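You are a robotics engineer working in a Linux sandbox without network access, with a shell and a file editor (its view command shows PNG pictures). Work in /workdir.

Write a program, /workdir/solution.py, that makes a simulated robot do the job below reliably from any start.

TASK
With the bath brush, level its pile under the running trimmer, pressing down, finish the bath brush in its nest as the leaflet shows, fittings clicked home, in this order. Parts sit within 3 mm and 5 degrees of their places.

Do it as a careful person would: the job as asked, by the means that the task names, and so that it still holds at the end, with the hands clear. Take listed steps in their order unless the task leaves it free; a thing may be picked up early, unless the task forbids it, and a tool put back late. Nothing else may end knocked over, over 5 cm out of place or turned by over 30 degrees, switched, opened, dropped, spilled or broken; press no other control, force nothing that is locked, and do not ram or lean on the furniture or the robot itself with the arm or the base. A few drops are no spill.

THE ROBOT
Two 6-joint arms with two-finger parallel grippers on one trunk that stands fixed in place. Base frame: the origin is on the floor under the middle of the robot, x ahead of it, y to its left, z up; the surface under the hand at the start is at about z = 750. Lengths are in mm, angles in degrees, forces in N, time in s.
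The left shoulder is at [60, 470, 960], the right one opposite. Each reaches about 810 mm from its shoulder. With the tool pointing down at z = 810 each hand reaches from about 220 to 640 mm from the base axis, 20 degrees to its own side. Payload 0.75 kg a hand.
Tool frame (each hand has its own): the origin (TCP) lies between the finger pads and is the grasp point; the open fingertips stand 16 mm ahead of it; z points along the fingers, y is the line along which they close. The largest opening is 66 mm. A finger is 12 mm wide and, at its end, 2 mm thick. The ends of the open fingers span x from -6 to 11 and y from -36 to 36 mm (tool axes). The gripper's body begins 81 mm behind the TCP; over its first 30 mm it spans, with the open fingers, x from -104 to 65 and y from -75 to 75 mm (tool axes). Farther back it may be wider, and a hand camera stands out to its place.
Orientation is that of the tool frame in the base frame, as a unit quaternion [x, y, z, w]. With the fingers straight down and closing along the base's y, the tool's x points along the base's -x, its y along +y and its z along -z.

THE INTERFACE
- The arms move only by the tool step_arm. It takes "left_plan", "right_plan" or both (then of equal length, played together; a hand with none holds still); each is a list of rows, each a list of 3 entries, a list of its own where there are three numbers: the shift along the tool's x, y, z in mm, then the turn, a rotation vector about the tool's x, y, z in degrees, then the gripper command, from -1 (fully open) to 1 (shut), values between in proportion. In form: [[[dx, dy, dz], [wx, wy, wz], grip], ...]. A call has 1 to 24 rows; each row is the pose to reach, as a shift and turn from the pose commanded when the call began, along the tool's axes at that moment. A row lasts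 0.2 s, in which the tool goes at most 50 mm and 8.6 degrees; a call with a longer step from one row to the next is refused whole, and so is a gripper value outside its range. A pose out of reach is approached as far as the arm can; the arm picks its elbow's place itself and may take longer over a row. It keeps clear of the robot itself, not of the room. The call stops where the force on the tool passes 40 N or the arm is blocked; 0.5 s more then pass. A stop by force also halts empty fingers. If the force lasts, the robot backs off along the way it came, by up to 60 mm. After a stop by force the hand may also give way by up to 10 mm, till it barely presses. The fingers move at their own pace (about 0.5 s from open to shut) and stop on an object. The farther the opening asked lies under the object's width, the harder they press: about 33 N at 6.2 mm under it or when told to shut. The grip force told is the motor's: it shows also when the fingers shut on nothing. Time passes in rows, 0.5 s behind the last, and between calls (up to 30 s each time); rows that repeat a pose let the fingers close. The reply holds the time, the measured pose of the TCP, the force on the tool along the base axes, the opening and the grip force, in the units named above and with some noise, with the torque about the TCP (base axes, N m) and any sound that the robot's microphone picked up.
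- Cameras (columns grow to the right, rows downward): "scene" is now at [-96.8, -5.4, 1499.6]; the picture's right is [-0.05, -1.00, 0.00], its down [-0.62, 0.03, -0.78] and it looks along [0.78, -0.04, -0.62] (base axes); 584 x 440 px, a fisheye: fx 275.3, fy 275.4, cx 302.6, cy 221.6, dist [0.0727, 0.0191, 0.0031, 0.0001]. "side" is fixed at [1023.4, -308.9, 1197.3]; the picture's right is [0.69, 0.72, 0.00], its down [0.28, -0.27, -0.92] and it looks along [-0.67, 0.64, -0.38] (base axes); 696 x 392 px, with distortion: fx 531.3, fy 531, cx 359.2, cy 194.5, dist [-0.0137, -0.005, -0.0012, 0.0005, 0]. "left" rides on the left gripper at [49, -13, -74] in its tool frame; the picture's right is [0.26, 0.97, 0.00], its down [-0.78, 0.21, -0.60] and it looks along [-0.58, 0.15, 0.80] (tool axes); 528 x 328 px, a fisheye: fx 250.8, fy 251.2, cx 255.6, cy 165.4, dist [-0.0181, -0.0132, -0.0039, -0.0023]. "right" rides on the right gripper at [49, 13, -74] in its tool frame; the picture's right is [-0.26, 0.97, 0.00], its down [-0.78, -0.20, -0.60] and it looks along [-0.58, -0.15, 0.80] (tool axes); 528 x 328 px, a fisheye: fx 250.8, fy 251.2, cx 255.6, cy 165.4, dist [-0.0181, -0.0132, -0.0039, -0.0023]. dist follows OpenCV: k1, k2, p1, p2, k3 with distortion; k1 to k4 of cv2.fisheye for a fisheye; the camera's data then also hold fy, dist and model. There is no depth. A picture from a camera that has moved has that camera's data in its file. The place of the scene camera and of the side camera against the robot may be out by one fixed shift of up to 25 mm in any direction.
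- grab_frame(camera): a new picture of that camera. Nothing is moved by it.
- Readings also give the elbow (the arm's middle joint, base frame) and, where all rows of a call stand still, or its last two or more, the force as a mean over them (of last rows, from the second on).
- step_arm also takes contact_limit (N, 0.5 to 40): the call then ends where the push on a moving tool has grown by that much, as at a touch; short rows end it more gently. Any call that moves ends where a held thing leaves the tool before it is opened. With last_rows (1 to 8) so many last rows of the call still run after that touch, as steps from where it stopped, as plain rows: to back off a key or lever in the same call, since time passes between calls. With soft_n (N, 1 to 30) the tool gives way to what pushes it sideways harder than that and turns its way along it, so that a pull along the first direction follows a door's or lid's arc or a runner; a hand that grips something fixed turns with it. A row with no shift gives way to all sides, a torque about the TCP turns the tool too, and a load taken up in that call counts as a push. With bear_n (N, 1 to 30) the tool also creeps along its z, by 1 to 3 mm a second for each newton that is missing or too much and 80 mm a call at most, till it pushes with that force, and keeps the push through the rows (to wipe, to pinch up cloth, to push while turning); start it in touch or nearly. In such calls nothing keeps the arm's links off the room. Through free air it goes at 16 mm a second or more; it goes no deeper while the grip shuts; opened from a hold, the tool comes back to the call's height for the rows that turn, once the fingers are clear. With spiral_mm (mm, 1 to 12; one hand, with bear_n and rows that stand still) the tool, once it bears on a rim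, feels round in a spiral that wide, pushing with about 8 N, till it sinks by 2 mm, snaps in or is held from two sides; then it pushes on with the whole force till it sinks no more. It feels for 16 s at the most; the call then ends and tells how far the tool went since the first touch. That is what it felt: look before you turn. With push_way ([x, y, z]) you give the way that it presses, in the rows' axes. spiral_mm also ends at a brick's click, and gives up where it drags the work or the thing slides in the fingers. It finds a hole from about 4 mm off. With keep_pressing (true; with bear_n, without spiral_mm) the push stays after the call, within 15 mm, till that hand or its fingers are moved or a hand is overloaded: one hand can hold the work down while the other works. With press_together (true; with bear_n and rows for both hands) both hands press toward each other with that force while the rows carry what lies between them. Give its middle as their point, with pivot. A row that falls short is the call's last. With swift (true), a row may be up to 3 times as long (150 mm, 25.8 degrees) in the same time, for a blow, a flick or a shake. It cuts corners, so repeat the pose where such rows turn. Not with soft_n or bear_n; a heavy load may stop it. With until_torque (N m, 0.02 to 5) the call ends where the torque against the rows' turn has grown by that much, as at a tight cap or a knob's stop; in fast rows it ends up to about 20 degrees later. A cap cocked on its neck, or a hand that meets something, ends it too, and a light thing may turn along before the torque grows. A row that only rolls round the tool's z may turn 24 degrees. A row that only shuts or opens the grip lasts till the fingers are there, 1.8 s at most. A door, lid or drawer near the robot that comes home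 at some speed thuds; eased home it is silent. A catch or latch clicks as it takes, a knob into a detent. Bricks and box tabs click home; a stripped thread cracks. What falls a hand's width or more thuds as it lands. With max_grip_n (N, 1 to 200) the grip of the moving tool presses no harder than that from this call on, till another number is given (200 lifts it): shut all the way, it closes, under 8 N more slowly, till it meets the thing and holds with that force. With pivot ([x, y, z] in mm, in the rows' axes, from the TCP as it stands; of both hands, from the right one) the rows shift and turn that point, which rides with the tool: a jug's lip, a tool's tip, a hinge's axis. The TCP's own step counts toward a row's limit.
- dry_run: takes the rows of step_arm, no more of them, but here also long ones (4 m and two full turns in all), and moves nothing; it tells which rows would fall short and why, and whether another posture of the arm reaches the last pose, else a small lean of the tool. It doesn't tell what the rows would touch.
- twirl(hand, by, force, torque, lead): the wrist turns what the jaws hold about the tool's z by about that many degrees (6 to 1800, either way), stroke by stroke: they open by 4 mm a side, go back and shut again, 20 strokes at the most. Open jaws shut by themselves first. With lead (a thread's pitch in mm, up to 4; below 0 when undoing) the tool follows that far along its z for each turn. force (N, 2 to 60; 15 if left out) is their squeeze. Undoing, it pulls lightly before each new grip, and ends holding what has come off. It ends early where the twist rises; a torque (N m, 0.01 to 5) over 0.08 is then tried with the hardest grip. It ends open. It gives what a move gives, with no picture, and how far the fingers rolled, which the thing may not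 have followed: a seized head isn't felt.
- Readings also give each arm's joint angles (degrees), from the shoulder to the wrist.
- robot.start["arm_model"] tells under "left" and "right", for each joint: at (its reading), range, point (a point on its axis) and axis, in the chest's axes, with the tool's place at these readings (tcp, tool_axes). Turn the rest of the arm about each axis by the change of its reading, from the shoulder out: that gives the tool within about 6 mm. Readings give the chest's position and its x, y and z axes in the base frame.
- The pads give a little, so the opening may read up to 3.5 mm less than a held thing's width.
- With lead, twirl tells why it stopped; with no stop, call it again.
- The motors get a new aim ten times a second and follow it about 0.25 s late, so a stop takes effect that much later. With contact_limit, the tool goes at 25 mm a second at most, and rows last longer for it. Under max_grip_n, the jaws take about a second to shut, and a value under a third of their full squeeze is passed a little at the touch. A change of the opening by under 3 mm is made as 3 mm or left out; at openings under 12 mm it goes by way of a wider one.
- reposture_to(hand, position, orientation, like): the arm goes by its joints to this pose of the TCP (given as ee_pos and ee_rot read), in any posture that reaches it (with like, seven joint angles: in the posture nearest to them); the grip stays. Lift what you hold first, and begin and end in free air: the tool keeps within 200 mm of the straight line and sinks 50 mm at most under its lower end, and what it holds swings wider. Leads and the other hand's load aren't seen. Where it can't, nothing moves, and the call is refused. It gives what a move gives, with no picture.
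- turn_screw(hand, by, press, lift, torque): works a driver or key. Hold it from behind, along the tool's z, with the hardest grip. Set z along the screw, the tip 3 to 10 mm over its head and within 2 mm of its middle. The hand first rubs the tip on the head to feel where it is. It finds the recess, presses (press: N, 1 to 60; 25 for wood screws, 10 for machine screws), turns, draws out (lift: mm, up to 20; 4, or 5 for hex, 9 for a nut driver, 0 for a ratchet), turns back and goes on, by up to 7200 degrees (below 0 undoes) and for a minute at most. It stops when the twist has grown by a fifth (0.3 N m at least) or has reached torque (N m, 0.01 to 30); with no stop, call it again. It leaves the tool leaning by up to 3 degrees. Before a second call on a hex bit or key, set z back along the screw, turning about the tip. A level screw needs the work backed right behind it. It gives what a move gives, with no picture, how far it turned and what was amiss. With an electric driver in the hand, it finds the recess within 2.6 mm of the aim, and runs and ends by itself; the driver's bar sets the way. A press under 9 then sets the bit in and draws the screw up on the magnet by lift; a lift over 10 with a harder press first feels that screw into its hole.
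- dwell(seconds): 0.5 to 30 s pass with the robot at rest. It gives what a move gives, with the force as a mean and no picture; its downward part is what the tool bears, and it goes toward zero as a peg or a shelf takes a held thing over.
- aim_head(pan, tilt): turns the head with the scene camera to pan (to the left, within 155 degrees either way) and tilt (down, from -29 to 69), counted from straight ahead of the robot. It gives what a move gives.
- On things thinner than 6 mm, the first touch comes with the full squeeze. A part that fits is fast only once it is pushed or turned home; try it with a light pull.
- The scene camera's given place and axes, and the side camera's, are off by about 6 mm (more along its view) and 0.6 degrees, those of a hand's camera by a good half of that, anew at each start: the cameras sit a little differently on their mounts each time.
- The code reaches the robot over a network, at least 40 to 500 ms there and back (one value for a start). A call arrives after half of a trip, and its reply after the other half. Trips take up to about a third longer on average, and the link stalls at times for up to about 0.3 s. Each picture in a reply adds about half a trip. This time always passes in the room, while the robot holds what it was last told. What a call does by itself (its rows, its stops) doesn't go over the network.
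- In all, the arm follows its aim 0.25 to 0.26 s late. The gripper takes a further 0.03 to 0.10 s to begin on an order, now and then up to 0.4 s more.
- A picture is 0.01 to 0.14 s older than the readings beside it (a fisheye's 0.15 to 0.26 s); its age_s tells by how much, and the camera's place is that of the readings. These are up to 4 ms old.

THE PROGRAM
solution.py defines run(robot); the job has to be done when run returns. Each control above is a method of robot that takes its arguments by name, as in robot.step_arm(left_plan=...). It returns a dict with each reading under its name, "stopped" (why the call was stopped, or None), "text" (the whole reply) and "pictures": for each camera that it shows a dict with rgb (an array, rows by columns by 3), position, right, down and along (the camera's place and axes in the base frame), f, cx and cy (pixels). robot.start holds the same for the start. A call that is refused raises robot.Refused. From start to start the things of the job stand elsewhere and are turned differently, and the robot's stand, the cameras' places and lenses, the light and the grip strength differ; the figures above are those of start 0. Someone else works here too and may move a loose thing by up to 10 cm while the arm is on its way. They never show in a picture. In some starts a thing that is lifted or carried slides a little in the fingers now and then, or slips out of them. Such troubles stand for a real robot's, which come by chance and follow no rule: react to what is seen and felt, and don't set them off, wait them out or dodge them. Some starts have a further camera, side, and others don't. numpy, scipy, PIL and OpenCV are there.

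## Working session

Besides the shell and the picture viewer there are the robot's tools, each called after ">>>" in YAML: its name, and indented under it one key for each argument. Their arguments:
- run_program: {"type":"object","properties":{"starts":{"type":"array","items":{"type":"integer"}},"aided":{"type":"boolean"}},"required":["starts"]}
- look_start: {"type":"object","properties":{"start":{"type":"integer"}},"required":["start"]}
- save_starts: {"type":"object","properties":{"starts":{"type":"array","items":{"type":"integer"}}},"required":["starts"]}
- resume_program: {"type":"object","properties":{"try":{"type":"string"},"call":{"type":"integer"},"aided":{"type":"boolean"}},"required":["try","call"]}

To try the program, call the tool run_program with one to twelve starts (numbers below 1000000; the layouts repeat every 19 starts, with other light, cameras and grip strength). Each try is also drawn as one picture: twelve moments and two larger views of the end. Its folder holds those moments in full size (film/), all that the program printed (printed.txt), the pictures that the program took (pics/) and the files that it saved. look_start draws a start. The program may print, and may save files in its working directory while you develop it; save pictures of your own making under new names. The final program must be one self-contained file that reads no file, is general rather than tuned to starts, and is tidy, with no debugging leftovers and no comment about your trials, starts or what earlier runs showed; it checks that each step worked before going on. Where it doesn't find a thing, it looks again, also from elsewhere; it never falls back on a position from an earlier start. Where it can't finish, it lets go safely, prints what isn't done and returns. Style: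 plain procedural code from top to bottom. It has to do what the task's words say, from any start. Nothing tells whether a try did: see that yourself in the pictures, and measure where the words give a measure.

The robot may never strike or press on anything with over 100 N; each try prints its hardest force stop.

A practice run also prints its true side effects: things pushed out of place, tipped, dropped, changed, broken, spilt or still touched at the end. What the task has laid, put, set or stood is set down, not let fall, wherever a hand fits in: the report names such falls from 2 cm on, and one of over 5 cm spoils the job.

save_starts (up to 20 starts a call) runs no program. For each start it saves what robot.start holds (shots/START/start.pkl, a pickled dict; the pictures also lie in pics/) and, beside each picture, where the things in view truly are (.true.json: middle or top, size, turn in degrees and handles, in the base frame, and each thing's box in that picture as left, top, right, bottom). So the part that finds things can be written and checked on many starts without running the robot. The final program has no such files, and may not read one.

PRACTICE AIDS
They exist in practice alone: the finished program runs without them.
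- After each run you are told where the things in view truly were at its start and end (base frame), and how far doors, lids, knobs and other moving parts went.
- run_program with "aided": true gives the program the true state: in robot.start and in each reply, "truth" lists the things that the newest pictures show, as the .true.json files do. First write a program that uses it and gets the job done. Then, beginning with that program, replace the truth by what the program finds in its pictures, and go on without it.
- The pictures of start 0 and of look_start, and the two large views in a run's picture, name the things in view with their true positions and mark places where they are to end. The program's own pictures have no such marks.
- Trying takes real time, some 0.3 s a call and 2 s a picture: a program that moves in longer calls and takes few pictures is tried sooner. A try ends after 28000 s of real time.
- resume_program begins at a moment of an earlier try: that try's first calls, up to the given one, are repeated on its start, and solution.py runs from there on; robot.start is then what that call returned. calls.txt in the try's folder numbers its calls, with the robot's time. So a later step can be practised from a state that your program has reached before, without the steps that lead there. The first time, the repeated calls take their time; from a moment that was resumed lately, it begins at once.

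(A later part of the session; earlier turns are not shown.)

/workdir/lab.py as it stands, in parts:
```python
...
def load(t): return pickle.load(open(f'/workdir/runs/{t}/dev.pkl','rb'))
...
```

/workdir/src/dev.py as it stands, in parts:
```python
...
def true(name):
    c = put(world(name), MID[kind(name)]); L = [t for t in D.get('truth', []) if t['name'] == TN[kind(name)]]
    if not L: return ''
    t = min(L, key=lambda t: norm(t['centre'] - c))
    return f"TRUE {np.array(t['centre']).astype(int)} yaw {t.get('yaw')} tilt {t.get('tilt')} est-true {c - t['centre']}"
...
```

View /tmp/n.jpg

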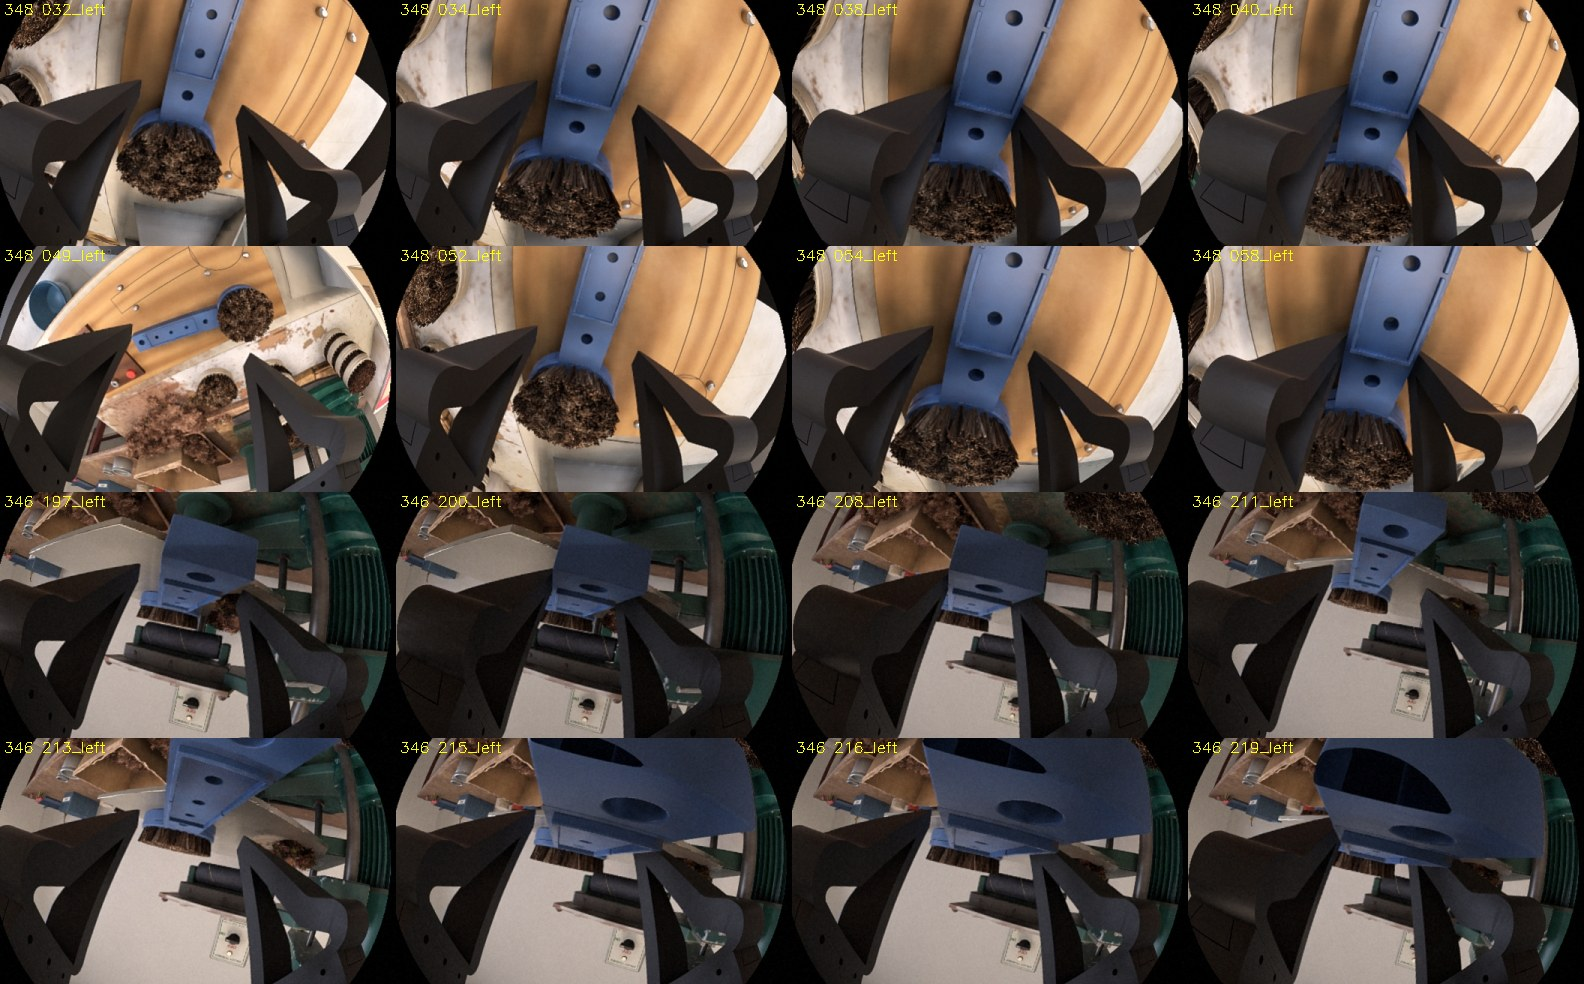

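```bash
cd /workdir; python - <<'E'
import cv2,numpy as np,glob
ims=[]
for s,want in ((346,(206,208,216,219)),(348,(33,40,47,54))):
    t=f'/workdir/runs/068_start{s}'
    calls=[int(l.split()[0]) for l in open(t+'/calls.txt') if 'grab_frame' in l]
    fs=[f for f in sorted(glob.glob(t+'/pics/*.png')) if not f.split('/')[-1].startswith('000')]
    print(len(calls),len(fs))
    for n in want:
        f=fs[calls.index(n)]
        o=cv2.resize(cv2.imread(f),(396,246),interpolation=cv2.INTER_AREA); cv2.putText(o,f'{s} call {n}',(3,14),0,.5,(0,255,255),1); ims.append(o)
cv2.imwrite('/tmp/n.jpg',np.vstack([np.hstack(ims[i:i+4]) for i in range(0,len(ims),4)]),[1,88])
ims=[]
for t in sorted(glob.glob('/workdir/runs/068_*')):
    o=cv2.imread(sorted(glob.glob(t+'/film/*.png'))[-1]); o=cv2.resize(o,(390,294),interpolation=cv2.INTER_AREA); cv2.putText(o,t[-3:],(3,14),0,.5,(0,255,255),1); ims.append(o)
cv2.imwrite('/tmp/m.jpg',np.vstack([np.hstack(ims[i:i+4]) for i in range(0,len(ims),4)]),[1,90])
E
```

```text
163 163
170 170
```

View /tmp/n.jpg

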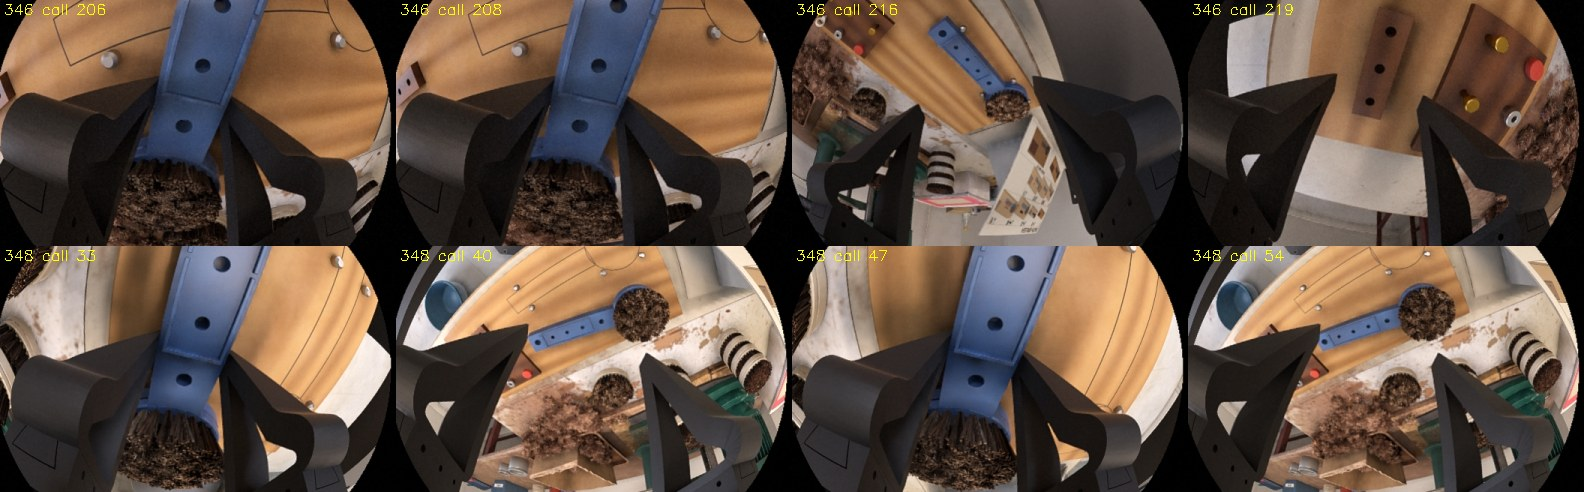

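View /tmp/m.jpg

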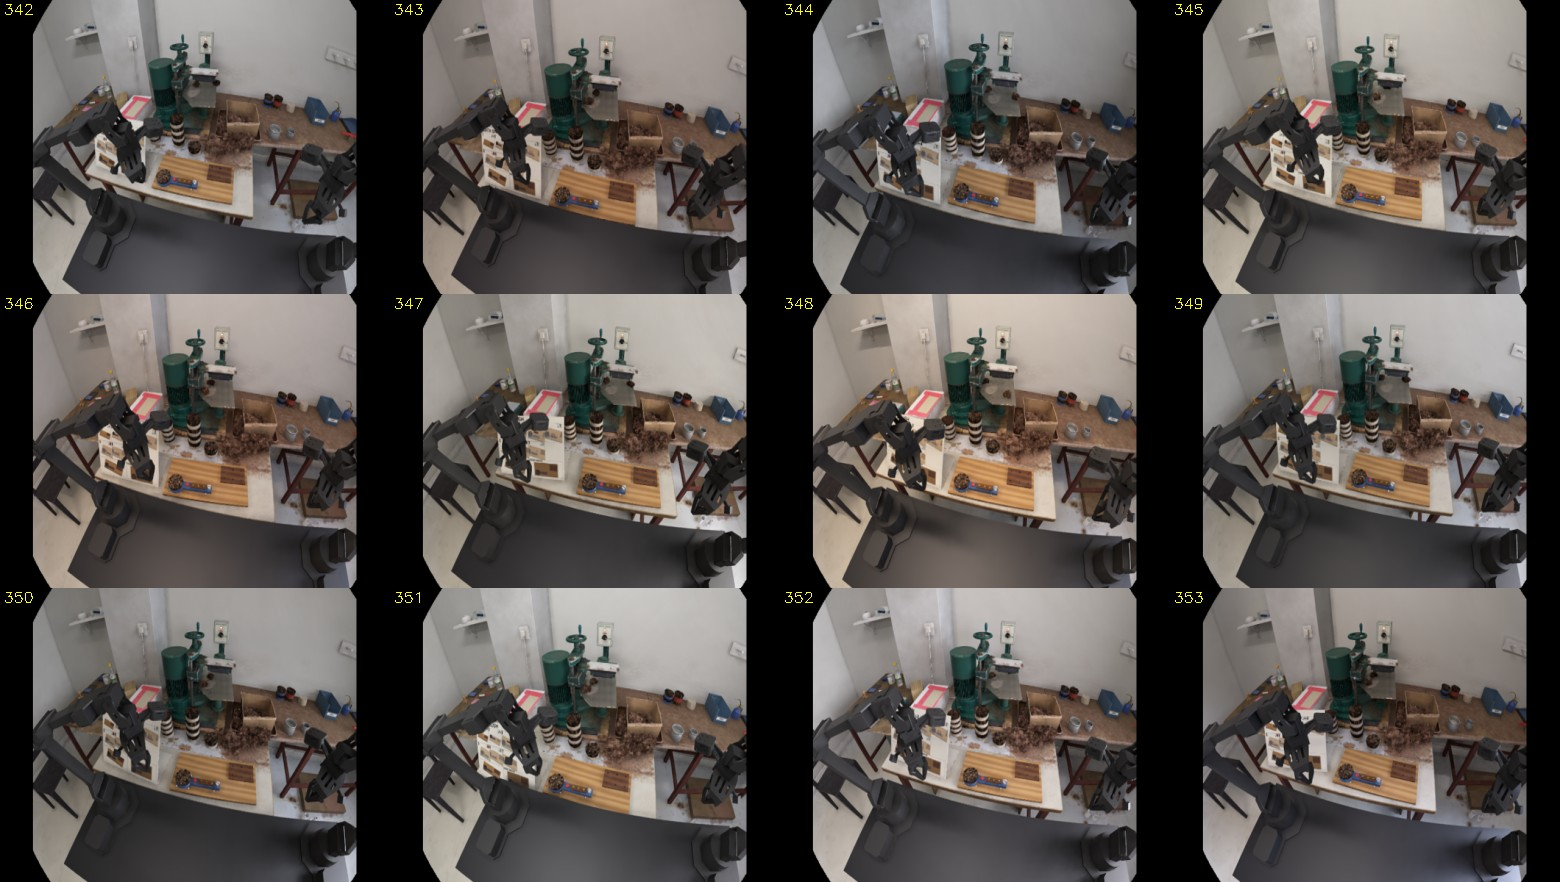

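```bash
cd /workdir; python - <<'E'
import numpy as np
# board(x,y,yaw), brush, grip, r1, r2, r3, pad, eyelet, loop
D={342:((414,163,-89),(358,252),(359,204),(358,232),(359,204),(359,177),(357,265),(360,147),(360,147)),
343:((323,70,-89.5),(266,157),(267,110),(267,137),(267,110),(268,82),(266,170),(268,52),(268,52)),
344:((362,40,-91),(309,129),(307,81),(308,109),(308,81),(307,54),(309,142),(306,24),(306,24)),
345:((352,75,-89),(295,162),(296,114),(296,142),(296,115),(296,87),(295,175),(297,57),(297,57)),
346:((361,100,-86),(301,184),(304,136),(302,164),(304,136),(306,109),(300,197),(308,79),(308,79)),
347:((397,-58,-89),(340,30),(341,-17),(341,10),(341,-17),(342,-45),(340,43),(342,-75),(342,-75)),
348:((394,68,-89),(338,154),(339,107),(338,134),(338,107),(339,79),(338,167),(339,49),(339,49)),
349:((398,26,-92),(347,116),(345,69),(346,96),(345,69),(344,41),(347,129),(343,11),(343,11)),
350:((354,45,-88),(296,131),(297,83),(297,111),(298,83),(299,56),(296,144),(300,26),(300,26)),
351:((318,139,-91),(264,226),(263,178),(264,206),(263,178),(263,151),(264,239),(262,121),(262,120)),
352:((393,13,-89),(337,100),(337,53),(337,80),(337,53),(338,25),(337,113),(338,-5),(338,-5)),
353:((403,98,-93),(352,187),(350,140),(351,167),(350,140),(348,112),(353,200),(347,82),(347,82))}
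want=np.c_[-165.1+np.array([76.7,124.3,96.8,124.3,151.8,64,181.6,181.6]),np.full(8,-54.8)]
for s,(b,*P) in D.items():
    a=np.radians(b[2]); R=np.array([[np.cos(a),-np.sin(a)],[np.sin(a),np.cos(a)]])
    e=np.linalg.norm((np.array(P)-b[:2])@R-want,axis=1); print(s,e.round(1).max())
E
cmp solution.py keep/final_068.py && echo final in place
```

```text
342 1.9
343 1.7
344 1.2
345 1.0
346 1.0
347 1.3
348 1.6
349 0.7
350 1.2
351 3.6
352 0.7
353 2.4
final in place
```

>>> save_starts:
  starts: [351,353,342]

```text
shots/351: start.pkl, pics/000_scene.true.json, pics/000_right.true.json, pics/000_left.true.json, pics/000_side.true.json
shots/353: start.pkl, pics/000_scene.true.json, pics/000_right.true.json, pics/000_left.true.json, pics/000_side.true.json
shots/342: start.pkl, pics/000_scene.true.json, pics/000_right.true.json, pics/000_left.true.json, pics/000_side.true.json
```

>>> look_start:
  start: 351

```text
clock: 0.0
left_ee_pos: [361.8, 208.3, 995.9]
left_ee_rot: [0.001, 1.0, 0.006, -0.009]
left_ft_force: [0.0, 0.1, -0.5]
left_moment: [-0.01, 0.02, -0.01]
left_width: 66.0
left_finger_force: 0.1
left_joint angles: [40.9, 9.5, 0.0, 90.2, 0.1, 81.6, 40.7]
left_elbow: [142.1, 399.2, 1246.0]
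right_ee_pos: [348.4, -45.7, 1014.4]
right_ee_rot: [-0.003, 1.0, -0.01, -0.008]
right_ft_force: [0.9, 2.2, 0.6]
right_moment: [-0.06, -0.03, 0.04]
right_width: 66.0
right_finger_force: 0.1
right_joint angles: [55.8, 35.1, 0.0, 46.6, 0.1, 99.7, 55.3]
right_elbow: [184.0, -287.0, 1170.9]
chest position: [-0.1, -0.1, 959.9]
chest axes: [[1.0, -0.0002, 0.0], [0.0002, 1.0, 0.0], [0.0, 0.0, 1.0]]
head pan, tilt: [35.4, 68.8]
pictures: runs/070_start351/pics/000_scene.png, runs/070_start351/pics/000_right.png, runs/070_start351/pics/000_left.png, runs/070_start351/pics/000_side.png
```

```bash
cd /workdir; ls shots/351 shots/351/pics; python - <<'E'
import json,glob
for f in glob.glob('/workdir/shots/351/**/*scene*.true.json',recursive=True):
    j=json.load(open(f))
    L=j if isinstance(j,list) else j.get('things',j)
    for t in (L if isinstance(L,list) else L.items())[:4] if isinstance(L,list) else list(L.items())[:4]: print(str(t)[:500])
E
```

```text
shots/351:
pics
start.pkl

shots/351/pics:
000_left.json
000_left.png
000_left.true.json
000_right.json
000_right.png
000_right.true.json
000_scene.json
000_scene.png
000_scene.true.json
000_side.json
000_side.png
000_side.true.json
{'name': 'bath brush', 'centre': [371.0, 226.0, 789.0], 'size': [238.0, 84.0, 46.0], 'yaw': -91.0, 'tilt': 0, 'foot_top_z': [766.0, 812.0], 'box': [321, 109, 394, 165]}
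{'name': 'work board', 'centre': [318.0, 139.0, 762.0], 'size': [460.0, 220.0, 24.0], 'yaw': -91.0, 'tilt': 0, 'foot_top_z': [750.0, 774.0], 'box': [289, 110, 452, 238]}
{'name': 'wooden grip', 'centre': [261.0, -5.0, 771.0], 'size': [84.0, 24.0, 11.0], 'yaw': -91.0, 'tilt': 0, 'foot_top_z': [766.0, 777.0], 'box': [392, 195, 422, 219]}
{'name': 'brass rivet', 'centre': [332.0, 44.0, 780.0], 'size': [12.0, 12.0, 28.0], 'yaw': -91.0, 'tilt': 0, 'foot_top_z': [766.0, 794.0]}
```

```bash
cd /workdir; python - <<'E'
import cv2,numpy as np,glob
a=[cv2.imread(f'/workdir/runs/070_start351/pics/000_{c}.png') for c in ('scene','left')]
a=[cv2.resize(i,None,fx=520/i.shape[0],fy=520/i.shape[0],interpolation=cv2.INTER_CUBIC) for i in a]
cv2.imwrite('/tmp/n.jpg',np.hstack(a),[1,92])
fs=sorted(glob.glob('/workdir/runs/068_start351/pics/*.png'))
print([f.split('/')[-1] for f in fs[-6:]])
ims=[]
for f in fs[-2:]:
    o=cv2.resize(cv2.imread(f),None,fx=1.5,fy=1.5,interpolation=cv2.INTER_CUBIC); ims.append(o)
cv2.imwrite('/tmp/m.jpg',np.hstack(ims),[1,92])
E
```

```text
['454_right.png', '457_right.png', '459_right.png', '462_right.png', '464_right.png', '467_right.png']
```

View /tmp/n.jpg

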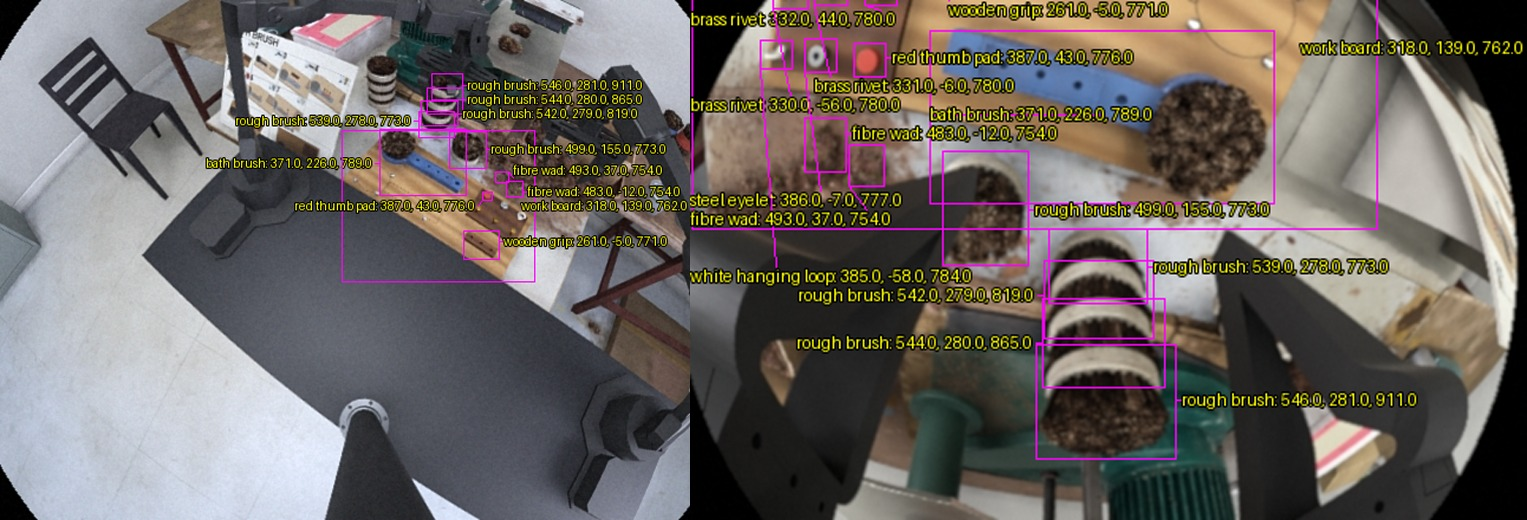

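View /tmp/m.jpg

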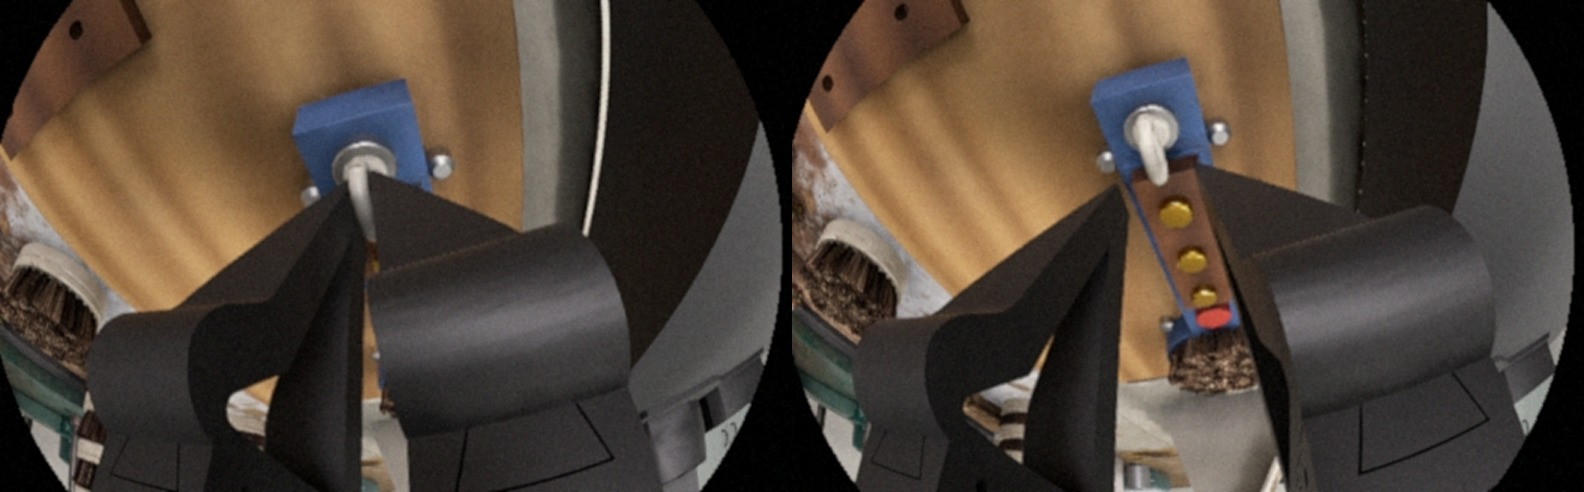

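```bash
cd /workdir; python - <<'E'
import numpy as np
END={342:((414,163,-89),(358,252),(359,204),(358,232),(359,204),(359,177),(357,265),(360,147),(360,147)),
343:((323,70,-90),(266,157),(267,110),(267,137),(267,110),(268,82),(266,170),(268,52),(268,52)),
344:((362,40,-91),(309,129),(307,81),(308,109),(308,81),(307,54),(309,142),(306,24),(306,24)),
345:((352,75,-89),(295,162),(296,114),(296,142),(296,115),(296,87),(295,175),(297,57),(297,57)),
346:((361,100,-86),(301,184),(304,136),(302,164),(304,136),(306,109),(300,197),(308,79),(308,79)),
347:((397,-58,-89),(340,30),(341,-17),(341,10),(341,-17),(342,-45),(340,43),(342,-75),(342,-75)),
348:((394,68,-89),(338,154),(339,107),(338,134),(338,107),(339,79),(338,167),(339,49),(339,49)),
349:((398,26,-92),(347,116),(345,69),(346,96),(345,69),(344,41),(347,129),(343,11),(343,11)),
350:((354,45,-88),(296,131),(297,83),(297,111),(298,83),(299,56),(296,144),(300,26),(300,26)),
351:((318,139,-91),(264,226),(263,178),(264,206),(263,178),(263,151),(264,239),(262,121),(262,120)),
352:((393,13,-89),(337,100),(337,53),(337,80),(337,53),(338,25),(337,113),(338,-5),(338,-5)),
353:((403,98,-93),(352,187),(350,140),(351,167),(350,140),(348,112),(353,200),(347,82),(347,82))}
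ST={342:((414,163),(465,252),(362,18),(431,69),(432,19),(432,-31),(486,70),(487,20),(487,-31)),
343:((323,70),(374,158),(269,-76),(339,-25),(339,-75),(340,-125),(394,-25),(394,-75),(395,-125)),
344:((363,40),(417,127),(304,-104),(375,-55),(374,-105),(373,-155),(430,-57),(429,-107),(428,-157)),
345:((352,76),(403,164),(300,-70),(369,-19),(370,-69),(371,-119),(424,-18),(425,-68),(426,-119)),
346:((361,100),(407,192),(317,-48),(383,7),(387,-43),(391,-93),(438,11),(442,-39),(446,-89)),
347:((397,-58),(447,31),(345,-204),(414,-153),(415,-203),(416,-253),(469,-151),(470,-201),(471,-252)),
348:((394,68),(445,157),(341,-77),(410,-27),(411,-77),(411,-127),(465,-26),(466,-76),(466,-126)),
349:((398,27),(453,113),(339,-117),(410,-69),(409,-119),(407,-169),(465,-71),(464,-121),(462,-171)),
350:((354,45),(402,135),(304,-102),(372,-50),(374,-100),(376,-150),(427,-48),(429,-98),(431,-148)),
351:((318,139),(371,226),(261,-5),(332,44),(331,-6),(330,-56),(387,43),(386,-7),(385,-58)),
352:((394,13),(444,102),(340,-133),(410,-82),(410,-132),(411,-182),(465,-81),(465,-131),(466,-181)),
353:((404,98),(460,183),(341,-44),(414,2),(411,-48),(408,-98),(469,-1),(466,-51),(463,-101))}
c=lambda P:np.array([p[0]+1j*p[1] for p in P])
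def rigid(m,p):
    r=np.vdot(m-m.mean(),p-p.mean()); r/=abs(r); return r,p.mean()-r*m.mean()
B=c([(0,0),(-87.8,52.4),(144.8,-54.8),(95,15),(145,15),(195,15),(95,70),(145,70),(195,70)])
M=np.array([76.7,124.3,96.8,124.3,151.8,64,181.6,181.6])+0j
L=[(c(ST[s])-rigid(B,c(ST[s]))[1])/rigid(B,c(ST[s]))[0] for s in ST]; print(np.mean(L,0).round(1))
L=[(c(END[s][1:])-rigid(M,c(END[s][1:]))[1])/rigid(M,c(END[s][1:]))[0] for s in ST]; print(np.mean(L,0).round(1))
for s in ST:
    r,t=rigid(B,c(ST[s])); P=(c(END[s][1:])-t)/r-(-165-55j); q,u=rigid(M,P); e=q*M+u-M
    print(s,'middle',np.round(e[0],1),'worst part',abs(e).max().round(1),'turn',np.angle(q,1).round(1),'in brush',abs(P-q*M-u).max().round(1))
E
```

```text
[-1.000e-01 +0.2j -8.800e+01+52.2j  1.448e+02-55.j   9.490e+01+15.1j
  1.450e+02+15.1j  1.950e+02+14.9j  9.500e+01+70.1j  1.450e+02+70.1j
  1.954e+02+70.j ]
[ 76.7+0.j  124.3-0.1j  96.7+0.1j 124.2-0.j  151.8+0.1j  63.7-0.j
 181.8-0.j  181.9-0.j ]
342 middle (-1-0.1j) worst part 1.1 turn 0.3 in brush 0.5
343 middle (0.2-0.6j) worst part 0.8 turn 0.4 in brush 0.4
344 middle (0.7-0.9j) worst part 1.3 turn -0.1 in brush 0.6
345 middle (0.8-0.4j) worst part 1.1 turn -0.1 in brush 0.5
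346 middle (0.5+1.2j) worst part 1.4 turn -0.4 in brush 0.5
347 middle (-1.2+0.5j) worst part 1.3 turn -0.3 in brush 0.4
348 middle (1.5+0.2j) worst part 1.5 turn -0.1 in brush 0.7
349 middle (0.1+1j) worst part 1.1 turn -0.3 in brush 0.4
350 middle (-0.2+1j) worst part 1.1 turn -0.1 in brush 0.9
351 middle (2.2-0.1j) worst part 2.3 turn -0.2 in brush 0.9
352 middle (0.3-0.1j) worst part 0.6 turn -0.2 in brush 0.6
353 middle (1.7-1.1j) worst part 2.0 turn 0.2 in brush 0.5
```

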